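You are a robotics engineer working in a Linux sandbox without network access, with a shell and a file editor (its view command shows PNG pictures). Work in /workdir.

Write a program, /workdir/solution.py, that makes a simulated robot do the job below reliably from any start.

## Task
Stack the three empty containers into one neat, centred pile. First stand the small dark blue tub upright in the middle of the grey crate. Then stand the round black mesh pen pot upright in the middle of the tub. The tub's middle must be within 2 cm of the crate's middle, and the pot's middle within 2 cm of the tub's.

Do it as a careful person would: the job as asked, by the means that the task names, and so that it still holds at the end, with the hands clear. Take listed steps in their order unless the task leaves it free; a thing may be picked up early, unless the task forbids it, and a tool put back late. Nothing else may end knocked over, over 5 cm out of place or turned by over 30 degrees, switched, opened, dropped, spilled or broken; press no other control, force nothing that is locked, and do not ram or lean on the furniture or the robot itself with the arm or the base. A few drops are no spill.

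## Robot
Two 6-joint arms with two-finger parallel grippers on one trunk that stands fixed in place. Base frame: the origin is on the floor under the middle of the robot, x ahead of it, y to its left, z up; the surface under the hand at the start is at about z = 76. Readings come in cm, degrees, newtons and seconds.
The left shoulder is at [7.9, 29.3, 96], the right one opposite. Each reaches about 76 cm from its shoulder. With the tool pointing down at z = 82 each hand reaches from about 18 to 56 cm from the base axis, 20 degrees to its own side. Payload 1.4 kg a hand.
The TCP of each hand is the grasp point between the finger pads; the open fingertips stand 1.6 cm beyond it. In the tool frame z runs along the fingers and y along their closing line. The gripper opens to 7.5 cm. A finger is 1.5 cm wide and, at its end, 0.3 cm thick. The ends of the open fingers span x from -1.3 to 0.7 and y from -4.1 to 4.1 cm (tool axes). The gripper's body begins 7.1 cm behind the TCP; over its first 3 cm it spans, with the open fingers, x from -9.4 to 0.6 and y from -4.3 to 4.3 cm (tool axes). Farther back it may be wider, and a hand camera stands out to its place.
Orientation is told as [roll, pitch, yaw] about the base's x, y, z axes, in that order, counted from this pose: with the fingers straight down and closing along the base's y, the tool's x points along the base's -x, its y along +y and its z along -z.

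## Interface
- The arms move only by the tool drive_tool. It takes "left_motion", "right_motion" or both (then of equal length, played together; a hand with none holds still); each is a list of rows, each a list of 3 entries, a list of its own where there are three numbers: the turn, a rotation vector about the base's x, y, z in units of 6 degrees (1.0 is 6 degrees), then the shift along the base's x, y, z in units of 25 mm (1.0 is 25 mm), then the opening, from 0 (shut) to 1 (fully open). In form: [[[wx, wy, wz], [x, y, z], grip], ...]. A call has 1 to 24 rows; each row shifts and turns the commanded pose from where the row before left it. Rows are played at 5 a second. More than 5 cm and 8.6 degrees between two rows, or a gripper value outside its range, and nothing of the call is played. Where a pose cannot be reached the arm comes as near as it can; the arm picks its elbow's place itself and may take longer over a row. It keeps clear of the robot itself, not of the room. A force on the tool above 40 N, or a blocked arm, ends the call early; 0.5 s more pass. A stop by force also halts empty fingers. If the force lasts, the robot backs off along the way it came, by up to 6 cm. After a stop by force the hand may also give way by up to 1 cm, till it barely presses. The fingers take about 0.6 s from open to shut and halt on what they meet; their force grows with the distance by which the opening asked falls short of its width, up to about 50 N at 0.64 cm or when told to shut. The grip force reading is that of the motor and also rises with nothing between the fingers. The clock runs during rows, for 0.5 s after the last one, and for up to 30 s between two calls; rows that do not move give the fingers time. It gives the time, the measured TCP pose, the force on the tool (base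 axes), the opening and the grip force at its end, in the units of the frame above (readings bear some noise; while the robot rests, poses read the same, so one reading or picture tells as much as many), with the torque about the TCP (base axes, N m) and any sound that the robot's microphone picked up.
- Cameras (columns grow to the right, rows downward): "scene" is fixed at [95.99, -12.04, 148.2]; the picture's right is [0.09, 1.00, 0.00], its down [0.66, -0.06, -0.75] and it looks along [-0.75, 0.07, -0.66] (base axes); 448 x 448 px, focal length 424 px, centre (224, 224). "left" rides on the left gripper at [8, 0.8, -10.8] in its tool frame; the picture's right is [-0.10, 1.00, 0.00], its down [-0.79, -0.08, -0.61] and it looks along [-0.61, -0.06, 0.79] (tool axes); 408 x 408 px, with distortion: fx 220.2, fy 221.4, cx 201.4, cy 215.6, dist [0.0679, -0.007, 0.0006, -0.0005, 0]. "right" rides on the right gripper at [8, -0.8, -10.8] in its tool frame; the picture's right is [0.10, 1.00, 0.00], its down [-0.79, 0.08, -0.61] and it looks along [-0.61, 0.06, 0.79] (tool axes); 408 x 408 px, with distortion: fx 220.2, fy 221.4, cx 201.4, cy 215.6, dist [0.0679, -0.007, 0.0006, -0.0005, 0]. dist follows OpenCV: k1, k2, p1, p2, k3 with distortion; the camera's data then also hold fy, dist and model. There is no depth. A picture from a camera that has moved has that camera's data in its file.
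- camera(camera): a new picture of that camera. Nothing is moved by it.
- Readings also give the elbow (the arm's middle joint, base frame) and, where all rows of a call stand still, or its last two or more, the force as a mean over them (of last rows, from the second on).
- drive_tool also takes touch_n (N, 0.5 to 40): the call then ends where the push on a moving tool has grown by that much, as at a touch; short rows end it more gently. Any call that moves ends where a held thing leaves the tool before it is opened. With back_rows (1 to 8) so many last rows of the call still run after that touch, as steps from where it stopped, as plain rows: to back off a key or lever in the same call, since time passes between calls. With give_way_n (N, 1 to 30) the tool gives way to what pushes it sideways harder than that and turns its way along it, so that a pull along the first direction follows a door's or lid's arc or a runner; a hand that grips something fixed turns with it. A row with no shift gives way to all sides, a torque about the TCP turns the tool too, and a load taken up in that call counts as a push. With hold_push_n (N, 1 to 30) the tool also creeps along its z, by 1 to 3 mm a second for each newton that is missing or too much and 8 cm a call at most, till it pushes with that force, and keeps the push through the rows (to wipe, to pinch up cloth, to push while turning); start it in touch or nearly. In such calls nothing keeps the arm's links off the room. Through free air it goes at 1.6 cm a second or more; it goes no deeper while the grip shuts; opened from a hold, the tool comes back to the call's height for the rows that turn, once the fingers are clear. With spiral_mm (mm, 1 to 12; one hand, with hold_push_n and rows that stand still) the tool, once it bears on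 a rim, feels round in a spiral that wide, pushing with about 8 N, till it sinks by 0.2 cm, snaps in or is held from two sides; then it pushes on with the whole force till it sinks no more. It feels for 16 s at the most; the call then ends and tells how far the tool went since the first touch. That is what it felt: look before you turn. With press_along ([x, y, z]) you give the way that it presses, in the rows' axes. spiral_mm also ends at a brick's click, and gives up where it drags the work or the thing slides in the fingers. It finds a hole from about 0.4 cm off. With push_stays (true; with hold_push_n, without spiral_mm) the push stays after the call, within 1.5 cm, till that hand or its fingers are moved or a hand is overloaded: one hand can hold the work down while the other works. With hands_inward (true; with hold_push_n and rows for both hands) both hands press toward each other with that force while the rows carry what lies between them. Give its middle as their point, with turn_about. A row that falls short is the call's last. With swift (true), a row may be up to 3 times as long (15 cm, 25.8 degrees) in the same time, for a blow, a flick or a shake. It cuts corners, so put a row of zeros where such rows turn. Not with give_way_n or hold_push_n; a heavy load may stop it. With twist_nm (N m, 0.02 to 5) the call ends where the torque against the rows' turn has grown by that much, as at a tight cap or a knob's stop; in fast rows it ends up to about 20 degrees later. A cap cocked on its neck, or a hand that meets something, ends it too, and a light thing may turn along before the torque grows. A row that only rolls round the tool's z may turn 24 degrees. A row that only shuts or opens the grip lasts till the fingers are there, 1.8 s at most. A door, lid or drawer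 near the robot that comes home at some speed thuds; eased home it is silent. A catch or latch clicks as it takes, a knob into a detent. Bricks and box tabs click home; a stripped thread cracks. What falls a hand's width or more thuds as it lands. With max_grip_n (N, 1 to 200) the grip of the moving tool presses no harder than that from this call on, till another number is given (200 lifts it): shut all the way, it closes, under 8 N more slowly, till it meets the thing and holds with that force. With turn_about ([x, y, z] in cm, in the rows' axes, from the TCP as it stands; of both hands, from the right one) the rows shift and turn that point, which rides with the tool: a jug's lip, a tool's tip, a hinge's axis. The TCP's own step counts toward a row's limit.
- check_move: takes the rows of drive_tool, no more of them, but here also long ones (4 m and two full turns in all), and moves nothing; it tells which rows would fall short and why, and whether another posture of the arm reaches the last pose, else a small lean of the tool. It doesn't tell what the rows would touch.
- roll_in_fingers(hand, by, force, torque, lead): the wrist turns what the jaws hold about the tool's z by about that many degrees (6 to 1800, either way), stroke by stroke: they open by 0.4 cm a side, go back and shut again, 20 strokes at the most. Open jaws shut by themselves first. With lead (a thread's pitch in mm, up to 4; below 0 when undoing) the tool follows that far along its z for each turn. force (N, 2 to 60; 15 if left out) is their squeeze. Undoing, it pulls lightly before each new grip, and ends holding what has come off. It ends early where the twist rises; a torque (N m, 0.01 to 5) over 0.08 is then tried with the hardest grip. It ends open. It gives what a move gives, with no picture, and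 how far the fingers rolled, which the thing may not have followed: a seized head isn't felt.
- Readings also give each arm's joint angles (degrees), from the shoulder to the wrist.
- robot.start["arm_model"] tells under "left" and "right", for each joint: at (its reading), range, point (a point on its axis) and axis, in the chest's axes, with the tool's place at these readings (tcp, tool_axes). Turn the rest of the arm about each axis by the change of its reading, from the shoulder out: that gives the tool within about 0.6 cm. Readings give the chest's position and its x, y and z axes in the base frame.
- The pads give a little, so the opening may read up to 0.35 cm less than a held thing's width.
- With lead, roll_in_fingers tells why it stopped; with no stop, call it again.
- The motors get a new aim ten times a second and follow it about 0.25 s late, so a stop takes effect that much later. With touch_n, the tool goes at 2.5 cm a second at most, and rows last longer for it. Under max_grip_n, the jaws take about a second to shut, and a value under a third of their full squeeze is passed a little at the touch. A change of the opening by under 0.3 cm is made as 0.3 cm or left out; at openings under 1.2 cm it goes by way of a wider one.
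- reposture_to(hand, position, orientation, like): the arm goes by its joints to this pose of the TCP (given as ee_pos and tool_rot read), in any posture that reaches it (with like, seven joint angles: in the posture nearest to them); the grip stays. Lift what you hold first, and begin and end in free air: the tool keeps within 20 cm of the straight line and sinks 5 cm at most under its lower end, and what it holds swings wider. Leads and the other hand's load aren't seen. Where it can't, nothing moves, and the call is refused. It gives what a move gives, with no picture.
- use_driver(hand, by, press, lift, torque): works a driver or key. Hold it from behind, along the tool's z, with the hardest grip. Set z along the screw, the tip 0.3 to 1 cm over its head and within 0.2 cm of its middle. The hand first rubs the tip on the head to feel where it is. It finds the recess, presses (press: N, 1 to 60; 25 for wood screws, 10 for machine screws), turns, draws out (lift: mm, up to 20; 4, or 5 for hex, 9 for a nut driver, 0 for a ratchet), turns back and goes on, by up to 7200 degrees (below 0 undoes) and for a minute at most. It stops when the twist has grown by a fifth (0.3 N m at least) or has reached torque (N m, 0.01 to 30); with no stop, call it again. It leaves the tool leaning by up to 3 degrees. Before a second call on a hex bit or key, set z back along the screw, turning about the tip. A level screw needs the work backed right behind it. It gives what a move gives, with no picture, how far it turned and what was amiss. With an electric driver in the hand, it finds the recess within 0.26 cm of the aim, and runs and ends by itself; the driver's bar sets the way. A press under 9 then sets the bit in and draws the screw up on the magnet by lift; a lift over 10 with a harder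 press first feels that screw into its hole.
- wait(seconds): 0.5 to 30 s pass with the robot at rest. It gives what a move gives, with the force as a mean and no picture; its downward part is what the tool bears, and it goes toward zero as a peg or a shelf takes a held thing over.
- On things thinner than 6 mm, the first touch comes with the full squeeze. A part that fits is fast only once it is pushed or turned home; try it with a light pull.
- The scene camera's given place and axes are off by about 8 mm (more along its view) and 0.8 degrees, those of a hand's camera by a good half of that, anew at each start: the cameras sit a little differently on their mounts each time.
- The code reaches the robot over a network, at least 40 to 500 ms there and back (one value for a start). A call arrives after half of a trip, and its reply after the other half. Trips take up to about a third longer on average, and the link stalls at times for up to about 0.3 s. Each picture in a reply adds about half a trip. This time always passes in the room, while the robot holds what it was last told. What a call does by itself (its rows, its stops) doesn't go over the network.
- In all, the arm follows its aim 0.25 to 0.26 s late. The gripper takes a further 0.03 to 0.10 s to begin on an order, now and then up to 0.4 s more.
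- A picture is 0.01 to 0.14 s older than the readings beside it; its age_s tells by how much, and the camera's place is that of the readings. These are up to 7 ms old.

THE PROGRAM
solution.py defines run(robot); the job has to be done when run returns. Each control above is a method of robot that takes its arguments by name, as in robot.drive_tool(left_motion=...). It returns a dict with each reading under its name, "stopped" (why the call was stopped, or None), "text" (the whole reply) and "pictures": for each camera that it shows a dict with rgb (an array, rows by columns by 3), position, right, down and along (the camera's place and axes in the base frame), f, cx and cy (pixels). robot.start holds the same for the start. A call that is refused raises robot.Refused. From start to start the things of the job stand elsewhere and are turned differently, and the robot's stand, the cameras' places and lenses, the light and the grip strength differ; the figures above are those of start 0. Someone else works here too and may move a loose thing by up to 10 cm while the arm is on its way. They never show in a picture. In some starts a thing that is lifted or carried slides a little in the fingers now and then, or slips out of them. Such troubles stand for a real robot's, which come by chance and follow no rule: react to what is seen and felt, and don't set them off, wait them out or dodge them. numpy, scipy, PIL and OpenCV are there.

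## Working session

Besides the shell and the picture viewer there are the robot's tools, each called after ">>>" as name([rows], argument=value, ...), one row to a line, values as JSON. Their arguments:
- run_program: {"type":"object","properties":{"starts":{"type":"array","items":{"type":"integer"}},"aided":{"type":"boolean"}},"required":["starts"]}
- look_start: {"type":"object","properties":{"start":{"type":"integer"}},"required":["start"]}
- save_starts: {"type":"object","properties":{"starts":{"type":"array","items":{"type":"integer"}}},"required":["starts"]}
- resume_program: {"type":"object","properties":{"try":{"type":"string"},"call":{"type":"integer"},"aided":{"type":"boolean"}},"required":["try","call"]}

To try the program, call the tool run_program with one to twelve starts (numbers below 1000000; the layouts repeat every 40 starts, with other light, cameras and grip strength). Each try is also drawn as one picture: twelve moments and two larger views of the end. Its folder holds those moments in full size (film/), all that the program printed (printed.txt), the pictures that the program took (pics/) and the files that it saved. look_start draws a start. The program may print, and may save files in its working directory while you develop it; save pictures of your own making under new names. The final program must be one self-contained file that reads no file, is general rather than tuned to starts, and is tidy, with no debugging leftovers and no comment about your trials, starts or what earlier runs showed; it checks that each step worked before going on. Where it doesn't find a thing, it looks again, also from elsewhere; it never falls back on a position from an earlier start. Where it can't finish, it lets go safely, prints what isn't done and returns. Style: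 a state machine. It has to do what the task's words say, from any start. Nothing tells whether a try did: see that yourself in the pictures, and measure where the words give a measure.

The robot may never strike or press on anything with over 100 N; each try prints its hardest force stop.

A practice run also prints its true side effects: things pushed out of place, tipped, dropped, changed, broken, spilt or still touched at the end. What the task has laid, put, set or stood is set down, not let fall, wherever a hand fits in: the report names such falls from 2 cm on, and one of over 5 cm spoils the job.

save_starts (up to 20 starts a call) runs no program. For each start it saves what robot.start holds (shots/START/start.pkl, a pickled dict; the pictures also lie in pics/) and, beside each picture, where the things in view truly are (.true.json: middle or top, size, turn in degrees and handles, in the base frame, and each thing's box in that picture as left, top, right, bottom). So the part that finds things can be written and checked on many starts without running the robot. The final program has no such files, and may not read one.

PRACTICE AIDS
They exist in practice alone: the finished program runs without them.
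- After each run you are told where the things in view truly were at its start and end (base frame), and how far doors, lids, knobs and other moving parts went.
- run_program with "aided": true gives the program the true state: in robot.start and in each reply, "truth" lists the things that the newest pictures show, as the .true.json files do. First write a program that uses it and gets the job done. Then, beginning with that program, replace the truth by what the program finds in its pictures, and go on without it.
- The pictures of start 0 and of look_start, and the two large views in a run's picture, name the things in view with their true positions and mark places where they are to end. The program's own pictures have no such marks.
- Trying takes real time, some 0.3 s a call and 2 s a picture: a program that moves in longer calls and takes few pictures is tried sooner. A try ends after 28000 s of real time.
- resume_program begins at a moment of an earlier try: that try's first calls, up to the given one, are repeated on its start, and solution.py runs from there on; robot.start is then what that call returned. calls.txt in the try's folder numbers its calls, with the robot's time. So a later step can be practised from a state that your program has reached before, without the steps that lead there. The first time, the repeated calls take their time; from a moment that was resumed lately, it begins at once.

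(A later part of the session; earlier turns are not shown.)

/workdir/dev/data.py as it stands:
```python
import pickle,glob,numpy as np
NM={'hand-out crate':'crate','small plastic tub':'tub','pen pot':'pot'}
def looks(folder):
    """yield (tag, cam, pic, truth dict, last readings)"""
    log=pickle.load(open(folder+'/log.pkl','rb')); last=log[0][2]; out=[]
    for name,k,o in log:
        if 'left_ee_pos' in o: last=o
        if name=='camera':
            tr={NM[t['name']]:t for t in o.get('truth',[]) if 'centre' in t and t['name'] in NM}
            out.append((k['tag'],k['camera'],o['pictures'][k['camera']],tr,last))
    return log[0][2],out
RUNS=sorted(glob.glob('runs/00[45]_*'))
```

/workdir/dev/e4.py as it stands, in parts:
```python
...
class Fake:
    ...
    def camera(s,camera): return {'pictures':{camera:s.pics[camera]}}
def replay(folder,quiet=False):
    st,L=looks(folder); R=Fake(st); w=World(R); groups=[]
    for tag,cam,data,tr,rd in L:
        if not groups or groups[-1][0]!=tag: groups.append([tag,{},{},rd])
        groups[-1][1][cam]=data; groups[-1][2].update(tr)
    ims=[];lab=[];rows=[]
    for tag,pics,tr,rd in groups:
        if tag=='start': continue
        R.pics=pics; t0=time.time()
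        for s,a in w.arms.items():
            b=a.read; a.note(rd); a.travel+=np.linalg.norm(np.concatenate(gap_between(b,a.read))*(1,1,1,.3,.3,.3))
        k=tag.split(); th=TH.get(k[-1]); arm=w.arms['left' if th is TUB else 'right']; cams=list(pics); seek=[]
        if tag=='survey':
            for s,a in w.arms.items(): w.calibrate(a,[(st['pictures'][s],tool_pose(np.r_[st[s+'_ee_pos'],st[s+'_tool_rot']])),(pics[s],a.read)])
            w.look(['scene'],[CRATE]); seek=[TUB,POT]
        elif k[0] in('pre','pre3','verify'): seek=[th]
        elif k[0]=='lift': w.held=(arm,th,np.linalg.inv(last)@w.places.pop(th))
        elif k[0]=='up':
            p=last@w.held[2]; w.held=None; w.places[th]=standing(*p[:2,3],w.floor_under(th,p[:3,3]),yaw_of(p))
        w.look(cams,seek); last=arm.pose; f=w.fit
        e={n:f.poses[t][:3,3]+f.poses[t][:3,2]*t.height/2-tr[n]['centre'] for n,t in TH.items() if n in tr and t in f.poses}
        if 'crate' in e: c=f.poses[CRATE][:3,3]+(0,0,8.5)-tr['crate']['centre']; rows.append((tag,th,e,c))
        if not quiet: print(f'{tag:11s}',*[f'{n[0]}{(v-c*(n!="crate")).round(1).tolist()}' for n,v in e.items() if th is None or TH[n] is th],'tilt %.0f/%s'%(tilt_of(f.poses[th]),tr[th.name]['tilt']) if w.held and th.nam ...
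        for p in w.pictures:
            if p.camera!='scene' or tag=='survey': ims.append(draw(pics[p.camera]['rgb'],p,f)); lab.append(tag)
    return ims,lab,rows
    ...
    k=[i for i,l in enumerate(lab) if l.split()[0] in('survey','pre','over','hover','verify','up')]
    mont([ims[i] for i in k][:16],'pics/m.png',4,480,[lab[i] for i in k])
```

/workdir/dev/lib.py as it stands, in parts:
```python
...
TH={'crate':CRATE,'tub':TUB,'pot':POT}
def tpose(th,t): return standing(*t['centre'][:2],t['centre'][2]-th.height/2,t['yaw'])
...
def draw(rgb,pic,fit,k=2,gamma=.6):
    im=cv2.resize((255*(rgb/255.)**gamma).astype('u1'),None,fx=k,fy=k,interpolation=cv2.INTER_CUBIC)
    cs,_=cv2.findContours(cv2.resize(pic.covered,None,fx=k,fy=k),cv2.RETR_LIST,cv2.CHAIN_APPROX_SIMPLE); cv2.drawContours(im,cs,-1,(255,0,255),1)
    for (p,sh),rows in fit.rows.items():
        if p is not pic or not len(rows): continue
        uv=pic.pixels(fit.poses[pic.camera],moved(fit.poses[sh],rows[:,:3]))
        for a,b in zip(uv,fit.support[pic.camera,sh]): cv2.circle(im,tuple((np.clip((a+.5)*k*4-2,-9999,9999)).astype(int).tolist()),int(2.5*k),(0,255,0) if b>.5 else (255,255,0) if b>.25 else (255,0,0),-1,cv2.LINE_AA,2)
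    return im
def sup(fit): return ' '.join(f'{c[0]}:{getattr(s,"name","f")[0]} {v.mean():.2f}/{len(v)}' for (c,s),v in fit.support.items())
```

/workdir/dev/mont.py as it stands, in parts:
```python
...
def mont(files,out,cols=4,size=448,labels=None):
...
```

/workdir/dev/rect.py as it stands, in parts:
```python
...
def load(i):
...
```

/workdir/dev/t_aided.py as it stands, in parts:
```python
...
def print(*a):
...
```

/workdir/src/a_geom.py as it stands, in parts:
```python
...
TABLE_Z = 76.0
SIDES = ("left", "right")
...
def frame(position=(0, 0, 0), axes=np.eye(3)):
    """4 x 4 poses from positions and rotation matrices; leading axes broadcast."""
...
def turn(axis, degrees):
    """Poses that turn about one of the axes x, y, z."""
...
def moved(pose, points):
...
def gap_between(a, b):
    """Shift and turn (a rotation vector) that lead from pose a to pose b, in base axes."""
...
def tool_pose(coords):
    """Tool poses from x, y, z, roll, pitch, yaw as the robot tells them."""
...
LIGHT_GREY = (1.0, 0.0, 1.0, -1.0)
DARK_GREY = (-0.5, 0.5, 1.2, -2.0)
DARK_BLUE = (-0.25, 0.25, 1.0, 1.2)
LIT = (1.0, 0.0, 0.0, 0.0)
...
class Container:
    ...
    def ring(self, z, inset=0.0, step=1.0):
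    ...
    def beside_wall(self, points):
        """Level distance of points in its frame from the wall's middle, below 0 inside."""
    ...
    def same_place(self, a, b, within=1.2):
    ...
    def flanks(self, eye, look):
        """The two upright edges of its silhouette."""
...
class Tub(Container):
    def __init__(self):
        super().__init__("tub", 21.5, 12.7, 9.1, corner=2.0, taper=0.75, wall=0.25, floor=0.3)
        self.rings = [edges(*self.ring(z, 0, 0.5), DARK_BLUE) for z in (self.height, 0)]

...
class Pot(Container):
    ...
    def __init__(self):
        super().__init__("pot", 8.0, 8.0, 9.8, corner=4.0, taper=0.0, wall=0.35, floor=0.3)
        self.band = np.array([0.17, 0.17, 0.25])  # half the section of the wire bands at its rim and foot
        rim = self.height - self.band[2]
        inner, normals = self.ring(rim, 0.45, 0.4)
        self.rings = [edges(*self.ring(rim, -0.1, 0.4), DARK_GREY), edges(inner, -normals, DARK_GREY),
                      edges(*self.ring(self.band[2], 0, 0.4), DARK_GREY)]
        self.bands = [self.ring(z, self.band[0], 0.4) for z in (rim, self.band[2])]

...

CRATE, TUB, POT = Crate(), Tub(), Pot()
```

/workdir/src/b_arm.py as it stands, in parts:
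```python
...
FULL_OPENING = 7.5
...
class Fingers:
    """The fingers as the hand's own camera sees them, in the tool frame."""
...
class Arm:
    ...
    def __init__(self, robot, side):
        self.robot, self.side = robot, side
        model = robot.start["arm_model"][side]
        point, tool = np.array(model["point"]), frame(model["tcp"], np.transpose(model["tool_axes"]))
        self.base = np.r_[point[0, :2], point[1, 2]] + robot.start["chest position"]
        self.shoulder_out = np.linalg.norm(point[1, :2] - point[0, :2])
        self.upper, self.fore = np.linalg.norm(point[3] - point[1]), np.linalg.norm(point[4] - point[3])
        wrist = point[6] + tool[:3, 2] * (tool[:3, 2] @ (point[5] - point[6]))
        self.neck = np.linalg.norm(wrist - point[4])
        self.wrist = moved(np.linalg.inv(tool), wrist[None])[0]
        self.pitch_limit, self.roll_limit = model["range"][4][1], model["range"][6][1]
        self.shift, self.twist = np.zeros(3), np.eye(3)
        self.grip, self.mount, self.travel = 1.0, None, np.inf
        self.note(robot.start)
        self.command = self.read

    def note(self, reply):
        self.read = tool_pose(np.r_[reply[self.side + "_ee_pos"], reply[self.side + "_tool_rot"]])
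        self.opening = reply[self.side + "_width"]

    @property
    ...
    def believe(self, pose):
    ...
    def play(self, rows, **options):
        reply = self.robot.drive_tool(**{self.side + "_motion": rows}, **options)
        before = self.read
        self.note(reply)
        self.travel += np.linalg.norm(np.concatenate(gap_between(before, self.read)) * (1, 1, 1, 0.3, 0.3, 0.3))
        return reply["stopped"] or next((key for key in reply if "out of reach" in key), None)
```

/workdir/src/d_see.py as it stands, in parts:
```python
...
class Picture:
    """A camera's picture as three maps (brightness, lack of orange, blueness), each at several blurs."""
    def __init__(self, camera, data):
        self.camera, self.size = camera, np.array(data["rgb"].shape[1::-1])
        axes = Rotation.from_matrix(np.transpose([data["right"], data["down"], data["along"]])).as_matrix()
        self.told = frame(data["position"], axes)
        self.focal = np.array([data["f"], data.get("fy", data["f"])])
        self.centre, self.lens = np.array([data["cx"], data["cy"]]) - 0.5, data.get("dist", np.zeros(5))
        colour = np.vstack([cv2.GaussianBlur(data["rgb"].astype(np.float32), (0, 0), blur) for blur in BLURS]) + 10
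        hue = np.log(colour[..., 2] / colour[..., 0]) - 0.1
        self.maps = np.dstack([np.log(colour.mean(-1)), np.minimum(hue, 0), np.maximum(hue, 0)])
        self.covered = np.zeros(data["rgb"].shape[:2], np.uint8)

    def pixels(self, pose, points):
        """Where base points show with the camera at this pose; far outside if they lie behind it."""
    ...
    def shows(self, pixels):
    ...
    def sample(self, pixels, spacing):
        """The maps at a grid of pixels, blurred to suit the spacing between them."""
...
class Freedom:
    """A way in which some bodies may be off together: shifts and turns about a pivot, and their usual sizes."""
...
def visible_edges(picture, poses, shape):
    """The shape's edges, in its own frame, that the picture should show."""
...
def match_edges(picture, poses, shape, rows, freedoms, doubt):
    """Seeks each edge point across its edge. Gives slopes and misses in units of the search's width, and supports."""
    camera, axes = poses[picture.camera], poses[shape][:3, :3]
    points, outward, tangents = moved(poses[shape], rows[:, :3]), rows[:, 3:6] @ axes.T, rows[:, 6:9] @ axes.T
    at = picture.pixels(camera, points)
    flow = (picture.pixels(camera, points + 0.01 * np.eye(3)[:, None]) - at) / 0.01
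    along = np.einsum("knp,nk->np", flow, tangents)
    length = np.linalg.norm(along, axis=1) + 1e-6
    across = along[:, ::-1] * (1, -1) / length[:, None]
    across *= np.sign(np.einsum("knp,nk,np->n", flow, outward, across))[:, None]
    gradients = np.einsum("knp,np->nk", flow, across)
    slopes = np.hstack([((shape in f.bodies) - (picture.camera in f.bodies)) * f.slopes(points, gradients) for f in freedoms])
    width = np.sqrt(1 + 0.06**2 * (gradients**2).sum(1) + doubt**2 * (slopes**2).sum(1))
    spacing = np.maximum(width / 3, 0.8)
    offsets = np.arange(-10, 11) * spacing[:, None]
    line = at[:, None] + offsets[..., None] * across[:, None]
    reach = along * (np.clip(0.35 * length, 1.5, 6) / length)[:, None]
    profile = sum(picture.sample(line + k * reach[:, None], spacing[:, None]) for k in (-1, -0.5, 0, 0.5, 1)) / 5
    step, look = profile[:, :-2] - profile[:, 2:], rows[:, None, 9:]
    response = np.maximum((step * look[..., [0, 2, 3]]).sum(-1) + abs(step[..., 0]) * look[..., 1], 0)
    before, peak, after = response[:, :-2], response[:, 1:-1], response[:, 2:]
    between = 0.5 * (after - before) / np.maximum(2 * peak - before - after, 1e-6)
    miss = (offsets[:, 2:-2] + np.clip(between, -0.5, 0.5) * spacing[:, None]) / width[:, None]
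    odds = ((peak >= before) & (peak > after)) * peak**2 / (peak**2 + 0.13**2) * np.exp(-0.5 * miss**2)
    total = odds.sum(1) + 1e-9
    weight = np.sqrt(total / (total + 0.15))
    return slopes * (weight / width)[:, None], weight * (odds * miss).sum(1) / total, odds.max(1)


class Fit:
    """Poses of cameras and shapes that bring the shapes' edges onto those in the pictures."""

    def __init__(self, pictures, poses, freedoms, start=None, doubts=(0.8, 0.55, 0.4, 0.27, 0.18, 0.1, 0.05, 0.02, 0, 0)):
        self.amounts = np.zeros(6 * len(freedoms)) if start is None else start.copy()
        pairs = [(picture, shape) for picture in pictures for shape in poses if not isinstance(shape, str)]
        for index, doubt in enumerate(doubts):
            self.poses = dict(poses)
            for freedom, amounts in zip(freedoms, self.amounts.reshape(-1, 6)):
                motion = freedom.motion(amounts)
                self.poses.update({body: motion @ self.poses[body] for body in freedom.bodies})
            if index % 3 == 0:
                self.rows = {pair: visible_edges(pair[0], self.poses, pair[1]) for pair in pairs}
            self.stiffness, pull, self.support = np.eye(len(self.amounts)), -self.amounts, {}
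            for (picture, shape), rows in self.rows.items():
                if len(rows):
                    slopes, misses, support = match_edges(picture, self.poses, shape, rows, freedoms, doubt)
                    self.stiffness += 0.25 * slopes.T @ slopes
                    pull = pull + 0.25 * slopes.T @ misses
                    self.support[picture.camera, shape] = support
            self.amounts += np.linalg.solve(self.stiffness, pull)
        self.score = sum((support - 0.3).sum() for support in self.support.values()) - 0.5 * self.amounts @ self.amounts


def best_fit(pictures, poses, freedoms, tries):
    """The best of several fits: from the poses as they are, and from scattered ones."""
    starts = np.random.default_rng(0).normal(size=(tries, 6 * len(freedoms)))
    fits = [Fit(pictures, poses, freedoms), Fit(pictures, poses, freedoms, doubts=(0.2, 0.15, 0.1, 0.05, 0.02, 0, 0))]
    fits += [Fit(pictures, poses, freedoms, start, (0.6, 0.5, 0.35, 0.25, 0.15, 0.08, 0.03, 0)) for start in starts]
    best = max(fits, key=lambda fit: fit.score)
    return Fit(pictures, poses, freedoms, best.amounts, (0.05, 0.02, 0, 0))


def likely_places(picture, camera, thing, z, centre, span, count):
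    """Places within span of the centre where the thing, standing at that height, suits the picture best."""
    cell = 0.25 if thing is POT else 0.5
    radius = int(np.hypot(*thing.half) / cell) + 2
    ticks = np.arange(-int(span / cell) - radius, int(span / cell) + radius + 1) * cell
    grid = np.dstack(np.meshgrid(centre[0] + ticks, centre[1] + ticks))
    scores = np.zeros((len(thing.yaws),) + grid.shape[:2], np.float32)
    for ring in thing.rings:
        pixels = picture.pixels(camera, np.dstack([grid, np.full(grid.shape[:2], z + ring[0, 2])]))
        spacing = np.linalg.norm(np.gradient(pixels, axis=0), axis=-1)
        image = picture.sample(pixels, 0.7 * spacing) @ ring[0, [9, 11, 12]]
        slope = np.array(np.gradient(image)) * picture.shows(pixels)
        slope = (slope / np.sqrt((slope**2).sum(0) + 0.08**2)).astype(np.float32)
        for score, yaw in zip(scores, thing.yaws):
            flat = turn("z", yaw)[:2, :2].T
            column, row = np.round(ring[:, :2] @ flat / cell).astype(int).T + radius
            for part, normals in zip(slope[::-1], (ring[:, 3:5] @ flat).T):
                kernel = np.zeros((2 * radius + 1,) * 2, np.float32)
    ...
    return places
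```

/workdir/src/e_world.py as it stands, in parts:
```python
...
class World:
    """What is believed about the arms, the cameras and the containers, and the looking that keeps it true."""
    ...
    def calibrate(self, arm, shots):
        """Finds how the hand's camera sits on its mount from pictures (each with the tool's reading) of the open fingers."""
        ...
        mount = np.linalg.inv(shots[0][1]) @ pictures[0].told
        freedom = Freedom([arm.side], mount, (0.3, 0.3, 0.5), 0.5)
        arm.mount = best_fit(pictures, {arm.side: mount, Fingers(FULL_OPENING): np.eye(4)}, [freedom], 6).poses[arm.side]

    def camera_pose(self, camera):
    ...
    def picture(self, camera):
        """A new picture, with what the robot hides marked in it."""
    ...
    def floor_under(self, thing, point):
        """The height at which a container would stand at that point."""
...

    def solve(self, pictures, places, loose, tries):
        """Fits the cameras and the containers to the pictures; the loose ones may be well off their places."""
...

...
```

```bash
cd /workdir && export OMP_NUM_THREADS=1 OPENBLAS_NUM_THREADS=1 && python - <<'EOF'
s=open('src/d_see.py').read()
s=s.replace('''        hue = np.log(colour[..., 2] / colour[..., 0]) - 0.1
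        self.maps = np.dstack([np.log(colour.mean(-1)), np.minimum(hue, 0), np.maximum(hue, 0)])
''','''        hue = colour[..., 2] - 1.08 * colour[..., 0]
        self.maps = np.dstack([colour.mean(-1), np.minimum(hue, 0), np.maximum(hue, 0)])
''')
s=s.replace('''    odds = ((peak >= before) & (peak > after)) * peak**2 / (peak**2 + 0.13**2) * np.exp(-0.5 * miss**2)
''','''    strength = peak**2 / (peak**2 + (0.12 * profile[:, 2:-2, 0]) ** 2)
    odds = ((peak >= before) & (peak > after)) * strength * np.exp(-0.5 * miss**2)
''')
s=s.replace('''        image = picture.sample(pixels, 0.7 * spacing) @ ring[0, [9, 11, 12]]
        slope = np.array(np.gradient(image)) * picture.shows(pixels)
''','''        maps = picture.sample(pixels, 0.7 * spacing)
        slope = np.array(np.gradient(maps @ ring[0, [9, 11, 12]])) / maps[..., 0] * picture.shows(pixels)
''')
open('src/d_see.py','w').write(s)
EOF
cat > dev/e6.py <<'EOF'
"""fit hand cameras to true places; collect per class profiles"""
from lib import *
from e4 import Fake
out=[]
for folder in RUNS:
    st,L=looks(folder); R=Fake(st); w=World(R); tr={}
    for tag,cam,data,t,rd in L:
        tr.update(t); R.pics[cam]=data
        for a in w.arms.values(): a.note(rd)
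        if tag=='survey' and cam!='scene': w.calibrate(w.arms[cam],[(data,w.arms[cam].read)])
        if cam!='scene' and tag.split()[0] in('survey','pre3','down','verify','up') and len(tr)==3:
            a=w.arms[cam]; a.travel=99; pic=w.picture(cam); pl={TH[n]:tpose(TH[n],v) for n,v in tr.items()}
            poses={**pl,cam:w.camera_pose(cam),'tool':a.pose}
            f=best_fit([pic],poses,[Freedom([cam,'tool'],a.pose,.9,2.5)],16); a.believe(f.poses['tool'])
            out.append((folder,tag,cam,data,pic.covered,f.poses[cam],{t.name:p for t,p in pl.items()},a.read,a.shift,a.twist))
            if folder in RUNS[3:5]: print(folder[-7:],f'{tag:10s}',cam[0],a.shift.round(1),Rotation.from_matrix(a.twist).as_rotvec(degrees=True).round(1),sup(f))
pickle.dump(out,open('/tmp/hand.pkl','wb'))
EOF
time python dev/e6.py
cat > dev/e7.py <<'EOF'
from lib import *
D=pickle.load(open('/tmp/hand.pkl','rb')); acc={}
def cls(sh,r,eye):
    z=r[:,2]; vert=abs(r[:,8])>.5; side=sh.beside_wall(r[:,:3]); n=r[:,3:6]
    rad=r[:,:3]*(1,1,0); outw=(n*rad).sum(1)>0
    near=((eye-r[:,:3])[:,:2]*np.where(outw[:,None],n,-n)[:,:2]).sum(1)>0
    if sh is POT: near=((eye-r[:,:3])*rad).sum(1)>0; return np.where(vert,'flank',np.char.add(np.where(z<2,'foot',np.where((n[:,2]>0),'rim_up','rim_dn')),np.where(near,' near',' far')))
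    k=np.where(vert,'flank',np.where(z<.1,'foot',np.where(z<2,'hole',np.where(outw,'rim_out','rim_in'))))
    if sh is CRATE: near=np.where(k=='hole',((eye-r[:,:3])[:,:2]*n[:,:2]).sum(1)<0,near)
    return np.char.add(k,np.where(vert,'',np.where(near,' near',' far')))
for folder,tag,cam,data,cov,cp,pl,*_ in D:
    pic=Picture(cam,data); pic.covered=cov; poses={**{TH[n]:p for n,p in pl.items()},cam:cp}
    for sh in TH.values():
        r=visible_edges(pic,poses,sh)
        if not len(r): continue
        fr=[Freedom([sh],poses[sh],1,0)]; J,m,su=match_edges(pic,poses,sh,r,fr,.2); _,_,s0=match_edges(pic,poses,sh,r,fr,0)
        g=np.linalg.norm(J[:,:3],axis=1); eye=moved(np.linalg.inv(poses[sh]),cp[None,:3,3])[0]
        for c,a,b,s in zip(cls(sh,r,eye),m/(g+1e-9),su,s0): acc.setdefault((sh.name,str(c)),[]).append((a,b,s))
for k in sorted(acc):
    v=np.array(acc[k]); ok=v[:,1]>.3; print(k,len(v),'miss q25/50/75',np.percentile(v[ok,0],[25,50,75]),'sup wide/narrow',v[:,1:].mean(0))
EOF
python dev/e7.py
```

```text
start19 survey     l [-0.20  0.20  0.20] [0.50 1.10 1.90] l:t 0.68/187 l:c 0.50/82
start19 survey     r [-0.20  0.10 -0.70] [-1.40  4.70 -1.90] r:p 0.58/198 r:c 0.63/383
start19 pre3 tub   l [-0.10  0.20  0.20] [0.00 1.30 3.30] l:t 0.55/105 l:c 0.61/21
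start19 down tub   l [ 0.00  0.10 -0.30] [1.10 0.60 2.90] l:t 0.62/98 l:c 0.66/8
start19 up tub     l [-0.40  0.10 -0.10] [0.10 0.60 2.30] l:t 0.91/67 l:c 0.62/16
start19 pre3 tub   l [ 0.00  0.10 -0.50] [-1.10  0.80  2.90] l:t 0.92/70 l:c 0.94/19
start19 down tub   l [ 0.10  0.20 -0.60] [-1.40 -0.00  2.90] l:t 0.85/57 l:c 0.83/14
start19 up tub     l [ 0.20  0.10 -0.80] [-0.90  1.00  2.60] l:t 0.76/64 l:c 0.85/43
start19 verify tub l [-0.00 -0.00 -0.40] [-0.20  0.80  2.50] l:t 0.55/195 l:p 0.68/4 l:c 0.69/306
start19 pre3 pot   r [ 0.50  1.30 -0.10] [-4.20  1.40  1.80] r:p 0.63/189 r:c 0.30/48
start19 down pot   r [ 0.50  1.00 -0.10] [-4.30  1.50  2.70] r:p 0.52/177 r:c 0.33/31
start19 up pot     r [-0.00 -0.60 -1.10] [-3.70  2.40  0.30] r:t 0.32/71 r:p 0.35/184 r:c 0.39/71
start19 verify pot r [-0.20 -0.80 -0.90] [-0.40  4.90 -2.20] r:t 0.65/180 r:p 0.46/176 r:c 0.67/265
start22 survey     l [-0.50  0.30  0.60] [-0.90  0.30  4.30] l:t 0.82/170 l:c 0.63/192
start22 survey     r [-0.20 -0.00 -0.50] [-0.70  4.20 -0.70] r:p 0.69/198 r:c 0.61/200
start22 pre3 tub   l [-0.20  0.10 -0.30] [ 0.10 -0.00  4.50] l:t 0.66/105 l:c 0.39/3
start22 down tub   l [-0.20  0.00 -0.30] [-0.00 -0.10  4.40] l:t 0.63/100
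start22 up tub     l [-0.70  0.10 -0.10] [-1.40 -0.40  4.40] l:t 0.91/69 l:c 0.78/10
start22 pre3 tub   l [ 0.00 -0.00 -0.30] [-1.70 -0.10  4.80] l:t 0.93/74 l:c 0.95/19
start22 down tub   l [ 0.00  0.00 -0.40] [-2.10 -0.30  5.10] l:t 0.85/63 l:c 0.69/14
start22 up tub     l [ 0.10 -0.50 -0.40] [-1.30  2.00  5.00] l:t 0.77/73 l:c 0.61/65
start22 verify tub l [-0.20 -0.30  0.10] [-1.10  0.40  4.20] l:t 0.75/136 l:p 0.58/53 l:c 0.71/263
start22 pre3 pot   r [ 0.10  0.20 -0.30] [-3.40  3.80  2.60] r:p 0.61/187 r:c 0.44/63
start22 down pot   r [ 0.00  0.00 -0.30] [-3.10  4.00  2.90] r:p 0.52/171 r:c 0.48/38
start22 up pot     r [-0.10 -0.70 -1.00] [-2.30  4.40  0.90] r:t 0.75/75 r:p 0.55/182 r:c 0.49/86
start22 verify pot r [-0.30 -0.70 -0.40] [ 0.20  4.80 -0.40] r:t 0.71/144 r:p 0.52/165 r:c 0.65/278
('crate', 'flank') 991 miss q25/50/75 [-0.03  0.04  0.15] sup wide/narrow [0.65 0.56]
('crate', 'foot near') 1943 miss q25/50/75 [-0.20 -0.05  0.04] sup wide/narrow [0.63 0.50]
('crate', 'hole far') 2264 miss q25/50/75 [-0.02  0.03  0.11] sup wide/narrow [0.80 0.73]
('crate', 'hole near') 2094 miss q25/50/75 [-0.13 -0.04  0.01] sup wide/narrow [0.82 0.74]
('crate', 'rim_in far') 1473 miss q25/50/75 [-0.05 -0.00  0.04] sup wide/narrow [0.64 0.58]
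('crate', 'rim_in near') 1128 miss q25/50/75 [-0.02  0.01  0.03] sup wide/narrow [0.78 0.75]
('crate', 'rim_out far') 1566 miss q25/50/75 [0.00 0.08 0.14] sup wide/narrow [0.79 0.72]
('crate', 'rim_out near') 1173 miss q25/50/75 [-0.04 -0.01  0.03] sup wide/narrow [0.67 0.60]
('pot', 'flank') 829 miss q25/50/75 [-0.08 -0.03  0.02] sup wide/narrow [0.83 0.70]
('pot', 'foot far') 1590 miss q25/50/75 [0.04 0.11 0.19] sup wide/narrow [0.58 0.43]
('pot', 'foot near') 860 miss q25/50/75 [-0.02  0.02  0.06] sup wide/narrow [0.79 0.61]
('pot', 'rim_dn far') 1537 miss q25/50/75 [0.00 0.05 0.11] sup wide/narrow [0.72 0.58]
('pot', 'rim_dn near') 1168 miss q25/50/75 [-0.01  0.04  0.10] sup wide/narrow [0.56 0.36]
('pot', 'rim_up far') 1549 miss q25/50/75 [0.01 0.04 0.09] sup wide/narrow [0.83 0.68]
('pot', 'rim_up near') 1152 miss q25/50/75 [-0.08 -0.02  0.03] sup wide/narrow [0.73 0.53]
('tub', 'flank') 663 miss q25/50/75 [-0.14 -0.06 -0.01] sup wide/narrow [0.78 0.69]
('tub', 'foot near') 1584 miss q25/50/75 [-0.18 -0.06 -0.00] sup wide/narrow [0.64 0.50]
('tub', 'rim_out far') 3998 miss q25/50/75 [-0.06 -0.01  0.02] sup wide/narrow [0.89 0.83]
('tub', 'rim_out near') 2758 miss q25/50/75 [-0.02  0.01  0.06] sup wide/narrow [0.57 0.51]
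real	1m1.673s
user	1m0.990s
sys	0m0.604s
```

```bash
cd /workdir && export OMP_NUM_THREADS=1 OPENBLAS_NUM_THREADS=1 && cat > dev/e8.py <<'EOF'
from lib import *
D=[d for d in pickle.load(open('/tmp/hand.pkl','rb')) if d[2]=='right' and d[1] in('pre3 pot','down pot','survey')]
ang=turn('z',np.arange(0,360,6))[:,:3,0]
class P:
    name='pot'
    def __init__(s,p): s.p=p
    def edges(s,eye):
        p=s.p; out=[]
        for (r,z,a,b),signs in ((p[0:4],(1,-1)),(p[4:8],(1,))):
            pts=ang*r+(0,0,z); band=np.array([a,a,b]); t=np.cross(ang,(0,0,1)); ac=np.cross(eye-pts,t)*np.sign(eye[2]-z); ac/=np.linalg.norm(ac*band,axis=1,keepdims=True)
            out+=[edges(pts+k*ac*band**2,k*ac,DARK_GREY,t) for k in signs]
        return np.vstack(out)
p=np.array([3.83,9.55,.2,.28,3.83,.35,.17,.35])
pics=[]
for folder,tag,cam,data,cov,cp,pl,*_ in D:
    pic=Picture(cam,data); pic.covered=cov; pics.append([pic,cp,pl,data['rgb']])
for it in range(6):
    H=np.diag(1/np.array([.1,.1,.1,.1,.1,.1,.1,.1])**2); g=np.zeros(8); fs=[]
    H[0,0]+=1e6;H[2,2]+=1e6;H[0,2]+=1e6;H[2,0]+=1e6; g[[0,2]]+=1e6*(4-p[0]-p[2])   # outer radius 4
    H[5,5]+=1e6;H[7,7]+=1e6;H[5,7]-=1e6;H[7,5]-=1e6  # foot on the table
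    for e in pics:
        pic,cp,pl,rgb=e; sh=P(p); poses={sh:pl['pot'],'right':cp}; fr=[Freedom(['right'],cp@frame((0,0,14)),.5,2)]
        f=best_fit([pic],poses,fr,2); fs.append(f); eye=moved(np.linalg.inv(pl['pot']),f.poses['right'][None,:3,3])[0]
        rows=sh.edges(eye); ok=pic.shows(pic.pixels(f.poses['right'],moved(pl['pot'],rows[:,:3])))
        J,miss,su=match_edges(pic,f.poses,sh,rows[ok],fr+[Freedom([sh],pl['pot'],1e-3,0)],.03); Jm=J[:,:6]; G=J[:,6:9]*1e3
        Jp=np.array([((P(p+1e-5*np.eye(8)[k]).edges(eye)-rows)[ok,:3]/1e-5*G).sum(1) for k in range(8)]).T
        Hm=Jm.T@Jm*.25+np.eye(6); gm=.25*Jm.T@miss-f.amounts; C=.25*Jp.T@Jm
        H+=.25*Jp.T@Jp-C@np.linalg.solve(Hm,C.T); g+=.25*Jp.T@miss-C@np.linalg.solve(Hm,gm)
    print(p,np.mean([list(f.support.values())[0].mean() for f in fs])); p=p+1.5*np.linalg.solve(H,g)
ims=[]
for k in (1,2,4,8,10,14):
    pic,cp,pl,rgb=pics[k]; im=draw(rgb,pic,fs[k],k=3); c=(pic.pixels(fs[k].poses['right'],moved(pl['pot'],np.array([[0,0,6.]])))[0]*3).astype(int); c=np.clip(c,330,890); ims.append(im[c[1]-330:c[1]+330,c[0]-330:c[0]+330])
mont(ims,'pics/m.png',3,600)
EOF
python dev/e8.py
```

```text
[3.83 9.55 0.20 0.28 3.83 0.35 0.17 0.35] 0.6548026966899123
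[3.84 9.37 0.15 0.36 3.75 0.37 0.27 0.37] 0.6758607887261925
[3.86 9.45 0.14 0.36 3.78 0.43 0.28 0.43] 0.6953800697161525
[3.85 9.59 0.15 0.35 3.85 0.54 0.20 0.54] 0.7127836309669223
[3.85 9.63 0.15 0.34 3.85 0.56 0.19 0.56] 0.7157173493290608
[3.84 9.64 0.16 0.34 3.84 0.57 0.18 0.57] 0.7160842833286034
```

View /workdir/pics/m.png

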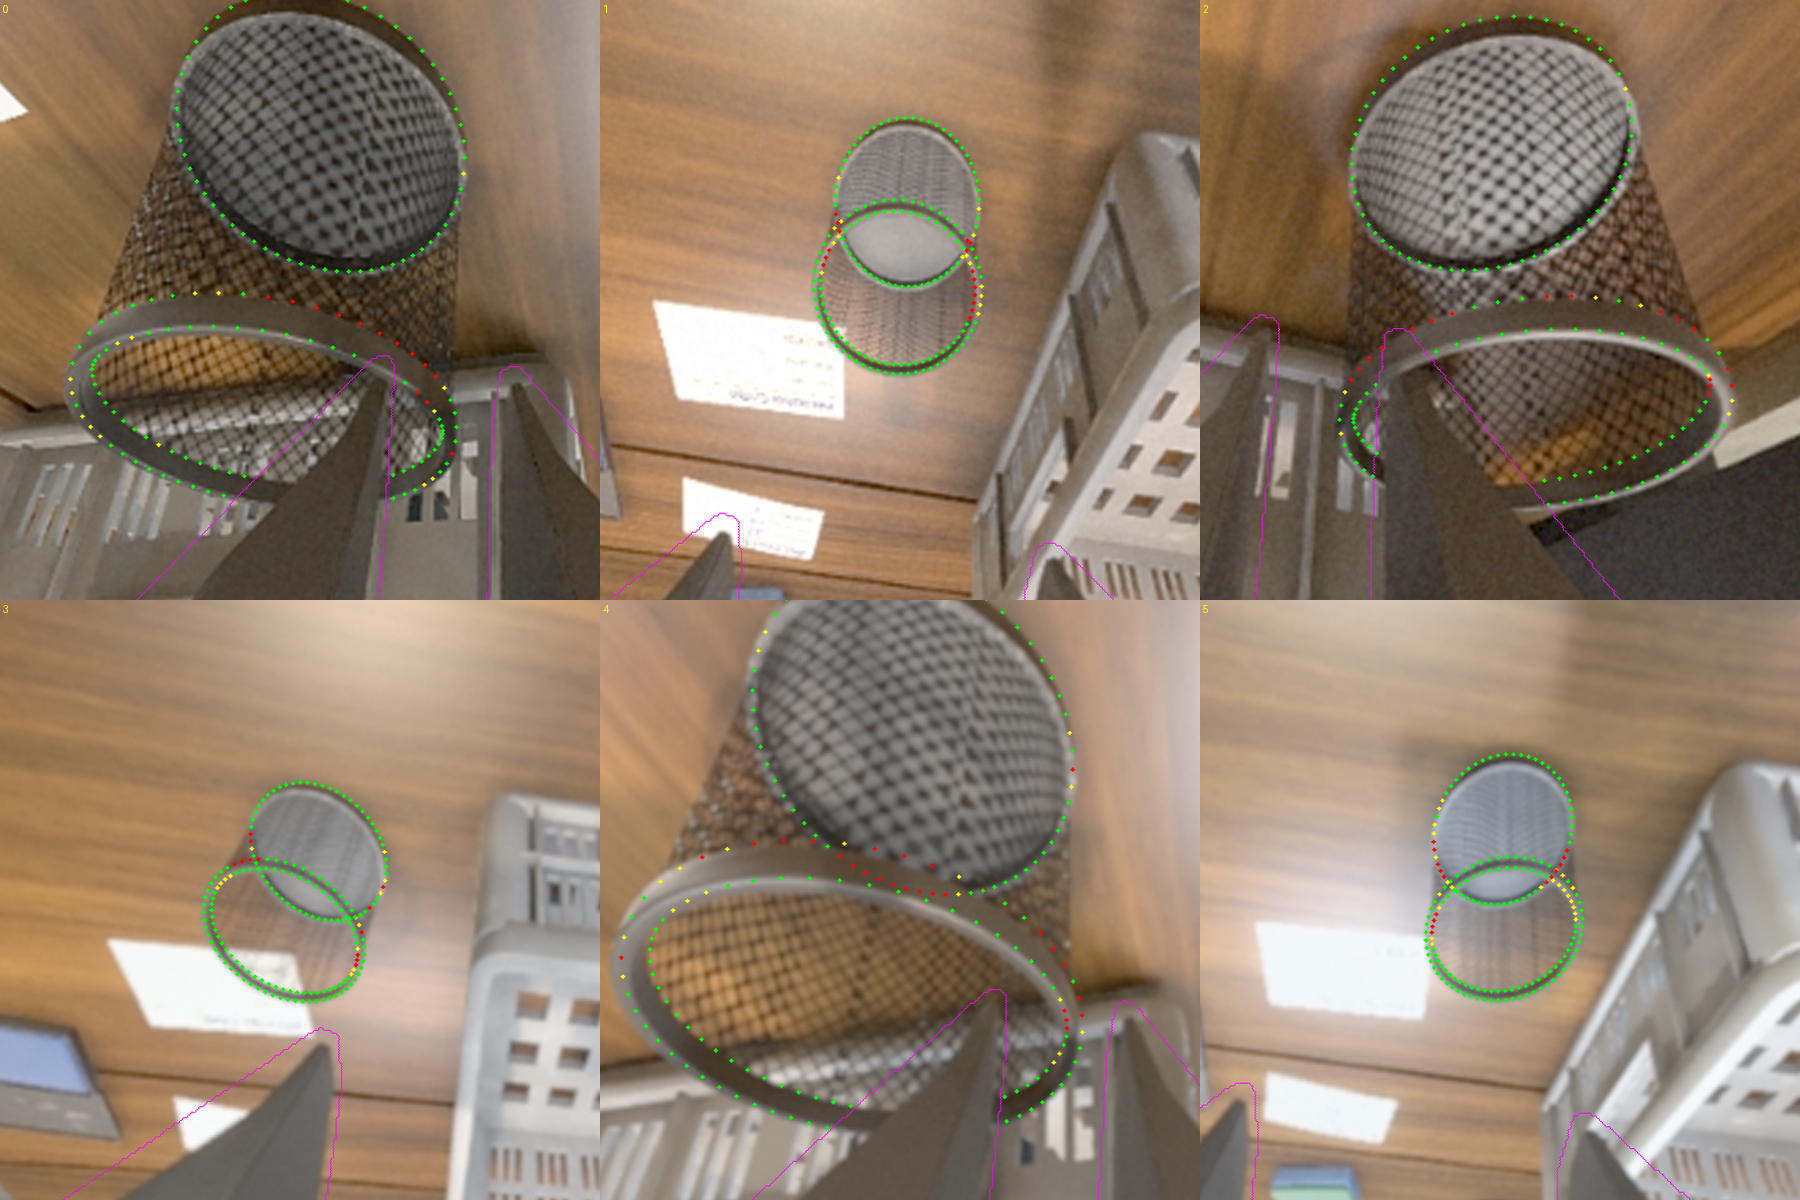

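```bash
cd /workdir && export OMP_NUM_THREADS=1 OPENBLAS_NUM_THREADS=1 && python - <<'EOF'
s=open('src/a_geom.py').read()
old=s[s.index('        self.band = np.array'):s.index('CRATE, TUB, POT =')]
s=s.replace(old,'''        inner, normals = self.ring(9.5, 0.5, 0.4)
        self.rings = [edges(*self.ring(9.5, -0.15, 0.4), DARK_GREY), edges(inner, -normals, DARK_GREY),
                      edges(*self.ring(0.5, -0.1, 0.4), DARK_GREY)]
        # The wire bands at its rim and foot: middle line, half section, and which of their two outlines show.
        self.bands = [(self.ring(9.5, 0.18, 0.4), np.array([0.17, 0.17, 0.36]), (1, -1)),
                      (self.ring(0.52, 0.18, 0.4), np.array([0.18, 0.18, 0.54]), (1,))]

    def edges(self, eye):
        shown = [self.flanks(eye, DARK_GREY)]
        for (points, normals), section, signs in self.bands:
            tangents = np.cross(normals, (0, 0, 1))
            across = np.cross(eye - points, tangents) * np.sign(eye[2] - points[:, 2:])
            across /= np.linalg.norm(across * section, axis=1, keepdims=True)
            shown += [edges(points + s * across * section**2, s * across, DARK_GREY, tangents) for s in signs]
        return np.vstack(shown)


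''').replace('taper=0.75','taper=0.82').replace('DARK_GREY = (-0.5, 0.5, 1.2, -2.0)','DARK_GREY = (-0.35, 0.6, 1.2, -2.0)').replace('DARK_BLUE = (-0.25, 0.25, 1.0, 1.2)','DARK_BLUE = (-0.25, 0.25, 1.1, 1.4)')
open('src/a_geom.py','w').write(s)

s=open('src/d_see.py').read()
old=s[s.index('class Fit:'):s.index('def likely_places')]
s=s.replace(old,'''class Fit:
    """Poses of cameras and shapes that bring the shapes' edges onto those in the pictures.

    The search across the edges narrows round by round, from a share (doubt) of what the freedoms allow."""

    def __init__(self, pictures, shapes, poses, freedoms, start, doubt):
        amounts = np.ravel([start.get(name, np.zeros(6)) for name in freedoms])
        doubts = [doubt * 0.62**i for i in range(9) if doubt * 0.62**i > 0.03] + [0, 0]
        for index, doubt in enumerate(doubts):
            self.poses, self.amounts = dict(poses), dict(zip(freedoms, amounts.reshape(-1, 6)))
            for name, freedom in freedoms.items():
                motion = freedom.motion(self.amounts[name])
                self.poses.update({body: motion @ self.poses[body] for body in freedom.bodies})
            if index % 3 == 0:
                self.rows = {(picture, shape): visible_edges(picture, self.poses, shape) for picture in pictures for shape in shapes}
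            stiffness, pull, self.support = np.eye(len(amounts)), -amounts, {}
            for (picture, shape), rows in self.rows.items():
                if len(rows):
                    slopes, misses, support = match_edges(picture, self.poses, shape, rows, freedoms.values(), doubt)
                    stiffness += 0.25 * slopes.T @ slopes
                    pull += 0.25 * slopes.T @ misses
                    self.support[picture, shape] = support
            amounts = amounts + np.linalg.solve(stiffness, pull)
        self.score = sum((support - 0.3).sum() for support in self.support.values()) - 0.5 * amounts @ amounts

    def shown(self, shape):
        """The largest share of the shape's edges that one picture confirms; None if none has enough of it in view."""
        shares = [support.mean() for (_, other), support in self.support.items() if other is shape and len(support) >= 30]
        return max(shares, default=None)


def best_fit(pictures, shapes, poses, freedoms, start, scatter):
    """The best of several fits: from the given start, then with the freedoms named in scatter thrown about in turn."""
    def fit(amounts, doubt):
        return Fit(pictures, shapes, poses, freedoms, amounts, doubt)

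    dice = np.random.default_rng(0)
    best = max(fit(start, 0.9), fit(start, 0.2), key=lambda found: found.score)
    for name in scatter:
        best = max(best, fit({**best.amounts, name: dice.normal(size=6)}, 0.6), key=lambda found: found.score)
    return fit(best.amounts, 0.1)


''')
open('src/d_see.py','w').write(s)

s=open('src/b_arm.py').read()
s=s.replace('''        self.travel += np.linalg.norm(np.concatenate(gap_between(before, self.read)) * (1, 1, 1, 0.3, 0.3, 0.3))
''','').replace('''        before = self.read
        self.note(reply)''','''        self.note(reply)''')
s=s.replace('''        self.grip, self.mount, self.travel = 1.0, None, np.inf
        self.note(robot.start)
        self.command = self.read

    def note(self, reply):
        self.read = tool_pose(np.r_[reply[self.side + "_ee_pos"], reply[self.side + "_tool_rot"]])
        self.opening = reply[self.side + "_width"]
''','''        self.mount = None  # the camera's pose in the tool frame
        self.travel = np.inf  # how far it has moved since its camera last told where it is
        self.command = self.read = self.reading(robot.start)
        self.grip, self.opening = 1.0, robot.start[side + "_width"]

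    def reading(self, reply):
        return tool_pose(np.r_[reply[self.side + "_ee_pos"], reply[self.side + "_tool_rot"]])

    def note(self, reply):
        shift, rotation = gap_between(self.read, self.reading(reply))
        way = np.linalg.norm(np.r_[shift, 0.3 * rotation])
        self.read, self.opening = self.reading(reply), reply[self.side + "_width"]
        self.travel, self.shift = self.travel + way, self.shift * np.exp(-way / 60)
''')
open('src/b_arm.py','w').write(s)

s=open('src/e_world.py').read()
s=s.replace('''        freedom = Freedom([arm.side], mount, (0.3, 0.3, 0.5), 0.5)
        arm.mount = best_fit(pictures, {arm.side: mount, Fingers(FULL_OPENING): np.eye(4)}, [freedom], 6).poses[arm.side]
''','''        fingers, freedoms = Fingers(FULL_OPENING), {"mount": Freedom([arm.side], mount, (0.3, 0.3, 0.5), 0.5)}
        fit = best_fit(pictures, [fingers], {arm.side: mount, fingers: np.eye(4)}, freedoms, {}, ["mount"] * 8)
        arm.mount = fit.poses[arm.side]
''')
s=s[:s.index('    def solve(')]+'''    def solve(self, pictures, places, loose=(), start=None, shapes=None, tries=0):
        """Fits cameras and containers to the pictures. The loose containers may be well off the given places."""
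        poses, freedoms = dict(places), {}
        for thing, place in places.items():
            size = 4 if thing in loose else 1
            freedoms[thing] = Freedom([thing], place, (0.25 * size, 0.25 * size, 0), (0, 0, 0.7 * size * (thing is not POT)))
        riders = {picture.camera: [picture.camera] for picture in pictures}
        poses.update({camera: self.camera_pose(camera) for camera in riders})
        if self.held:
            arm, thing, hold = self.held
            poses[thing] = arm.pose @ hold
            freedoms["hold"] = Freedom([thing], arm.pose, (0.6, 0.2, 0.6), (1.5, 6, 1.5))
            riders.setdefault(arm.side, []).append(thing)
        for name, bodies in riders.items():
            if name == "scene":
                shift = self.scene_doubt * np.array([0.6, 0.6, 1.2])
                freedoms[name] = Freedom(bodies, self.scene, shift, 0.6 * self.scene_doubt)
            else:
                arm = self.arms[name]
                doubt = min(0.35 + arm.travel / 25, 1)
                poses[name + " tool"] = arm.pose
                freedoms[name] = Freedom(bodies + [name + " tool"], arm.pose, 0.6 * doubt, 3 if arm.travel == np.inf else 2 * doubt)
        shapes = shapes or [thing for thing in (CRATE, TUB, POT) if thing in poses]
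        scatter = [name for name in freedoms if name in (*SIDES, "hold")] * tries
        return best_fit(pictures, shapes, poses, freedoms, start or {}, scatter)

    def candidates(self, pictures, cameras, thing):
        """Places where the thing may stand: its last one and others near it or, if it has none, anywhere."""
        if thing in self.places:
            found = [self.places[thing]]
            centre, span, levels = found[0][:2, 3], 14, {found[0][2, 3]}
        else:
            found, centre, span = [], np.array([48.0, 0.0]), 65
            levels = {TABLE_Z} | {self.floor_under(thing, place[:3, 3]) for place in self.places.values()}
        for picture in pictures:
            for level in levels:
                for place in likely_places(picture, cameras[picture.camera], thing, level, centre, span, 3):
                    supported = abs(self.floor_under(thing, place[:3, 3]) - level) < 0.1
                    if supported and not any(thing.same_place(place, other) for other in found):
                        found.append(place)
        return found

    def look(self, cameras, seek=()):
        """Brings the beliefs up to date from new pictures. Things named in seek are searched for afresh."""
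        pictures = [self.picture(camera) for camera in cameras]
        places = {thing: place for thing, place in self.places.items() if thing not in seek}
        fit = self.solve(pictures, places, tries=6)
        for thing in seek:
            trials = [self.solve(pictures, {**places, thing: place}, [thing], fit.amounts, [thing])
                      for place in self.candidates(pictures, fit.poses, thing)]
            best = max(trials, key=lambda trial: trial.score, default=None)
            self.trials = trials
            if best and best.shown(thing) and best.shown(thing) > 0.4:
                places[thing] = best.poses[thing]
                fit = self.solve(pictures, places, seek, {**best.amounts, thing: np.zeros(6)}, tries=4)
        self.fit, self.pictures = fit, pictures
        self.places.update({thing: fit.poses[thing] for thing in places})
        if "scene" in cameras:
            self.scene, self.scene_doubt = fit.poses["scene"], 0.15
        for side, arm in self.arms.items():
            if side in cameras:
                arm.believe(fit.poses[side + " tool"])
        if self.held:
            arm, thing, _ = self.held
            self.held = arm, thing, np.linalg.inv(arm.pose) @ fit.poses[thing]
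'''
open('src/e_world.py','w').write(s)
s=open('dev/lib.py').read()
s=s.replace("fit.support[pic.camera,sh]","fit.support[pic,sh]").replace("{c[0]}","{c.camera[0]}")
open('dev/lib.py','w').write(s)
s=open('dev/e4.py').read()
s=s.replace("            b=a.read; a.note(rd); a.travel+=np.linalg.norm(np.concatenate(gap_between(b,a.read))*(1,1,1,.3,.3,.3))","            a.note(rd)")
s=s.replace("w.look(['scene'],[CRATE]); seek=[TUB,POT]","seek=[CRATE,TUB,POT]")
open('dev/e4.py','w').write(s)
EOF
python dev/e4.py runs/005_start19
```

```text
survey      c[-0.0, -0.3, 0.0] t[0.0, 0.1, 0.0] p[0.2, -0.0, 0.0]  h [-0.2, -0.2, -0.8] [-1.6, 4.6, -2.1] s:c 0.76/388 s:t 0.76/194 s:p 0.81/177 l:c 0.51/80 l:t 0.71/188 r:c 0.63/384 r:p 0.64/198 16.1s
pre tub     t[-0.5, 0.9, 0.0]  h [-0.6, 0.7, -0.0] [0.7, 0.8, 3.8] l:c 0.56/49 l:t 0.88/111 0.6s
pre3 tub    t[-0.2, 1.0, 0.0]  h [-0.5, 0.7, 0.2] [0.4, 0.9, 3.9] l:c 0.65/23 l:t 0.63/106 0.6s
down tub    t[-0.3, 0.9, 0.0]  h [-0.3, 0.6, -0.2] [1.5, 0.4, 3.4] l:c 0.65/8 l:t 0.60/99 0.2s
lift tub    t[-0.2, 0.3, -0.2] tilt 2/2 h [-0.3, 0.2, -0.5] [1.0, 0.8, 2.9] l:c 0.65/8 l:t 0.83/58 s:c 0.78/388 s:t 0.74/175 s:p 0.82/176 1.0s
hover tub   t[-0.4, 0.3, -0.4] tilt 2/1 h [-0.4, 0.2, -0.6] [0.8, 0.9, 2.7] l:c 0.45/8 l:t 0.83/58 s:c 0.78/388 s:t 0.73/174 s:p 0.82/176 1.0s
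set tub     t[-0.3, 0.3, -0.4] tilt 2/1 h [-0.4, 0.2, -0.6] [0.7, 0.9, 2.5] l:c 0.53/8 l:t 0.82/58 0.3s
up tub      t[-0.0, 0.2, 0.0]  h [-0.3, 0.1, -0.2] [0.8, 0.4, 2.4] l:c 0.63/16 l:t 0.93/68 s:c 0.78/388 s:t 0.74/186 s:p 0.81/176 0.6s
pre tub     t[0.1, 0.5, 0.0]  h [-0.3, 0.4, -0.1] [0.3, 0.7, 2.3] l:c 0.88/26 l:t 0.96/73 0.5s
pre3 tub    t[0.1, 0.6, 0.0]  h [-0.3, 0.4, -0.1] [0.3, 0.7, 2.3] l:c 0.95/19 l:t 0.96/71 0.6s
down tub    t[0.1, 0.7, 0.0]  h [-0.3, 0.5, -0.2] [0.1, 0.5, 2.5] l:c 0.83/15 l:t 0.96/59 0.2s
lift tub    t[-0.2, 0.4, -0.3] tilt 2/2 h [-0.4, 0.3, -0.5] [0.1, 0.9, 2.5] l:c 0.94/19 l:t 0.95/35 s:c 0.76/388 s:t 0.87/148 s:p 0.82/176 1.0s
over tub    t[-0.1, 0.1, -0.1] tilt 9/9 h [-0.1, 0.1, -0.6] [-0.6, 0.5, 2.4] l:c 0.85/158 l:t 0.81/35 s:c 0.74/331 s:t 0.66/193 s:p 0.81/176 1.1s
hover tub   t[0.1, -0.0, -0.2] tilt 0/1 h [0.2, -0.0, -0.7] [-0.2, 0.7, 2.2] l:c 0.89/38 l:t 0.87/36 s:c 0.72/281 s:t 0.82/120 s:p 0.82/176 0.9s
set tub     t[0.1, -0.1, -0.3] tilt 1/1 h [0.2, -0.1, -0.6] [-0.2, 0.4, 2.2] l:c 0.35/92 l:t 0.90/36 0.3s
up tub      t[0.2, 0.1, 0.0]  h [0.2, 0.0, -0.5] [-0.1, 1.1, 2.3] l:c 0.87/44 l:t 0.81/65 s:c 0.72/280 s:t 0.87/76 s:p 0.81/176 0.6s
verify tub  t[0.1, 0.0, 0.0]  h [-0.0, -0.2, -0.4] [-0.0, 0.7, 2.5] l:c 0.68/309 l:t 0.58/195 s:c 0.75/319 s:t 0.80/85 s:p 0.81/176 1.9s
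pre pot     p[0.0, -1.1, 0.0]  h [0.4, 0.0, -0.5] [-3.9, 0.9, -0.5] r:c 0.36/55 r:t 0.01/8 r:p 0.52/186 0.4s
pre3 pot    p[0.0, -1.2, 0.0]  h [0.3, -0.0, -0.4] [-4.3, 0.9, -0.4] r:c 0.45/39 r:p 0.54/188 0.4s
down pot    p[-0.1, -1.1, 0.0]  h [0.4, -0.2, -0.3] [-4.7, 0.2, 0.1] r:c 0.37/26 r:p 0.60/179 0.2s
lift pot    p[0.4, -0.1, -0.0] tilt 2/2 h [0.5, 0.5, -0.2] [-3.6, -0.1, 0.0] r:c 0.51/44 r:p 0.63/151 s:c 0.75/319 s:t 0.87/84 s:p 0.83/138 1.0s
over pot    p[0.1, -0.1, 0.0] tilt 7/7 h [0.0, -1.3, -0.7] [-3.4, 3.2, -1.0] r:c 0.71/153 r:t 0.61/117 r:p 0.58/152 s:c 0.76/307 s:t 0.67/85 s:p 0.74/171 1.2s
hover pot   p[0.5, 0.1, -0.1] tilt 2/5 h [0.2, -1.6, -0.5] [-3.7, 3.7, -0.6] r:c 0.85/64 r:t 0.64/61 r:p 0.56/153 s:c 0.74/277 s:t 0.82/74 s:p 0.66/123 1.1s
set pot     p[0.5, 0.2, -0.2] tilt 2/3 h [0.2, -1.5, -0.3] [-3.3, 3.2, -0.6] r:c 0.85/53 r:t 0.78/57 r:p 0.57/153 0.4s
up pot      p[0.9, -0.1, 0.0]  h [0.3, -1.4, -0.5] [-1.9, 3.7, -0.4] r:c 0.60/75 r:t 0.54/72 r:p 0.31/194 s:c 0.73/288 s:t 0.58/123 s:p 0.80/126 0.7s
verify pot  p[0.4, 0.1, 0.0]  h [0.4, -0.9, -0.8] [-0.4, 5.1, -1.9] r:c 0.67/267 r:t 0.60/180 r:p 0.50/179 s:c 0.76/320 s:t 0.61/131 s:p 0.75/129 1.3s
```

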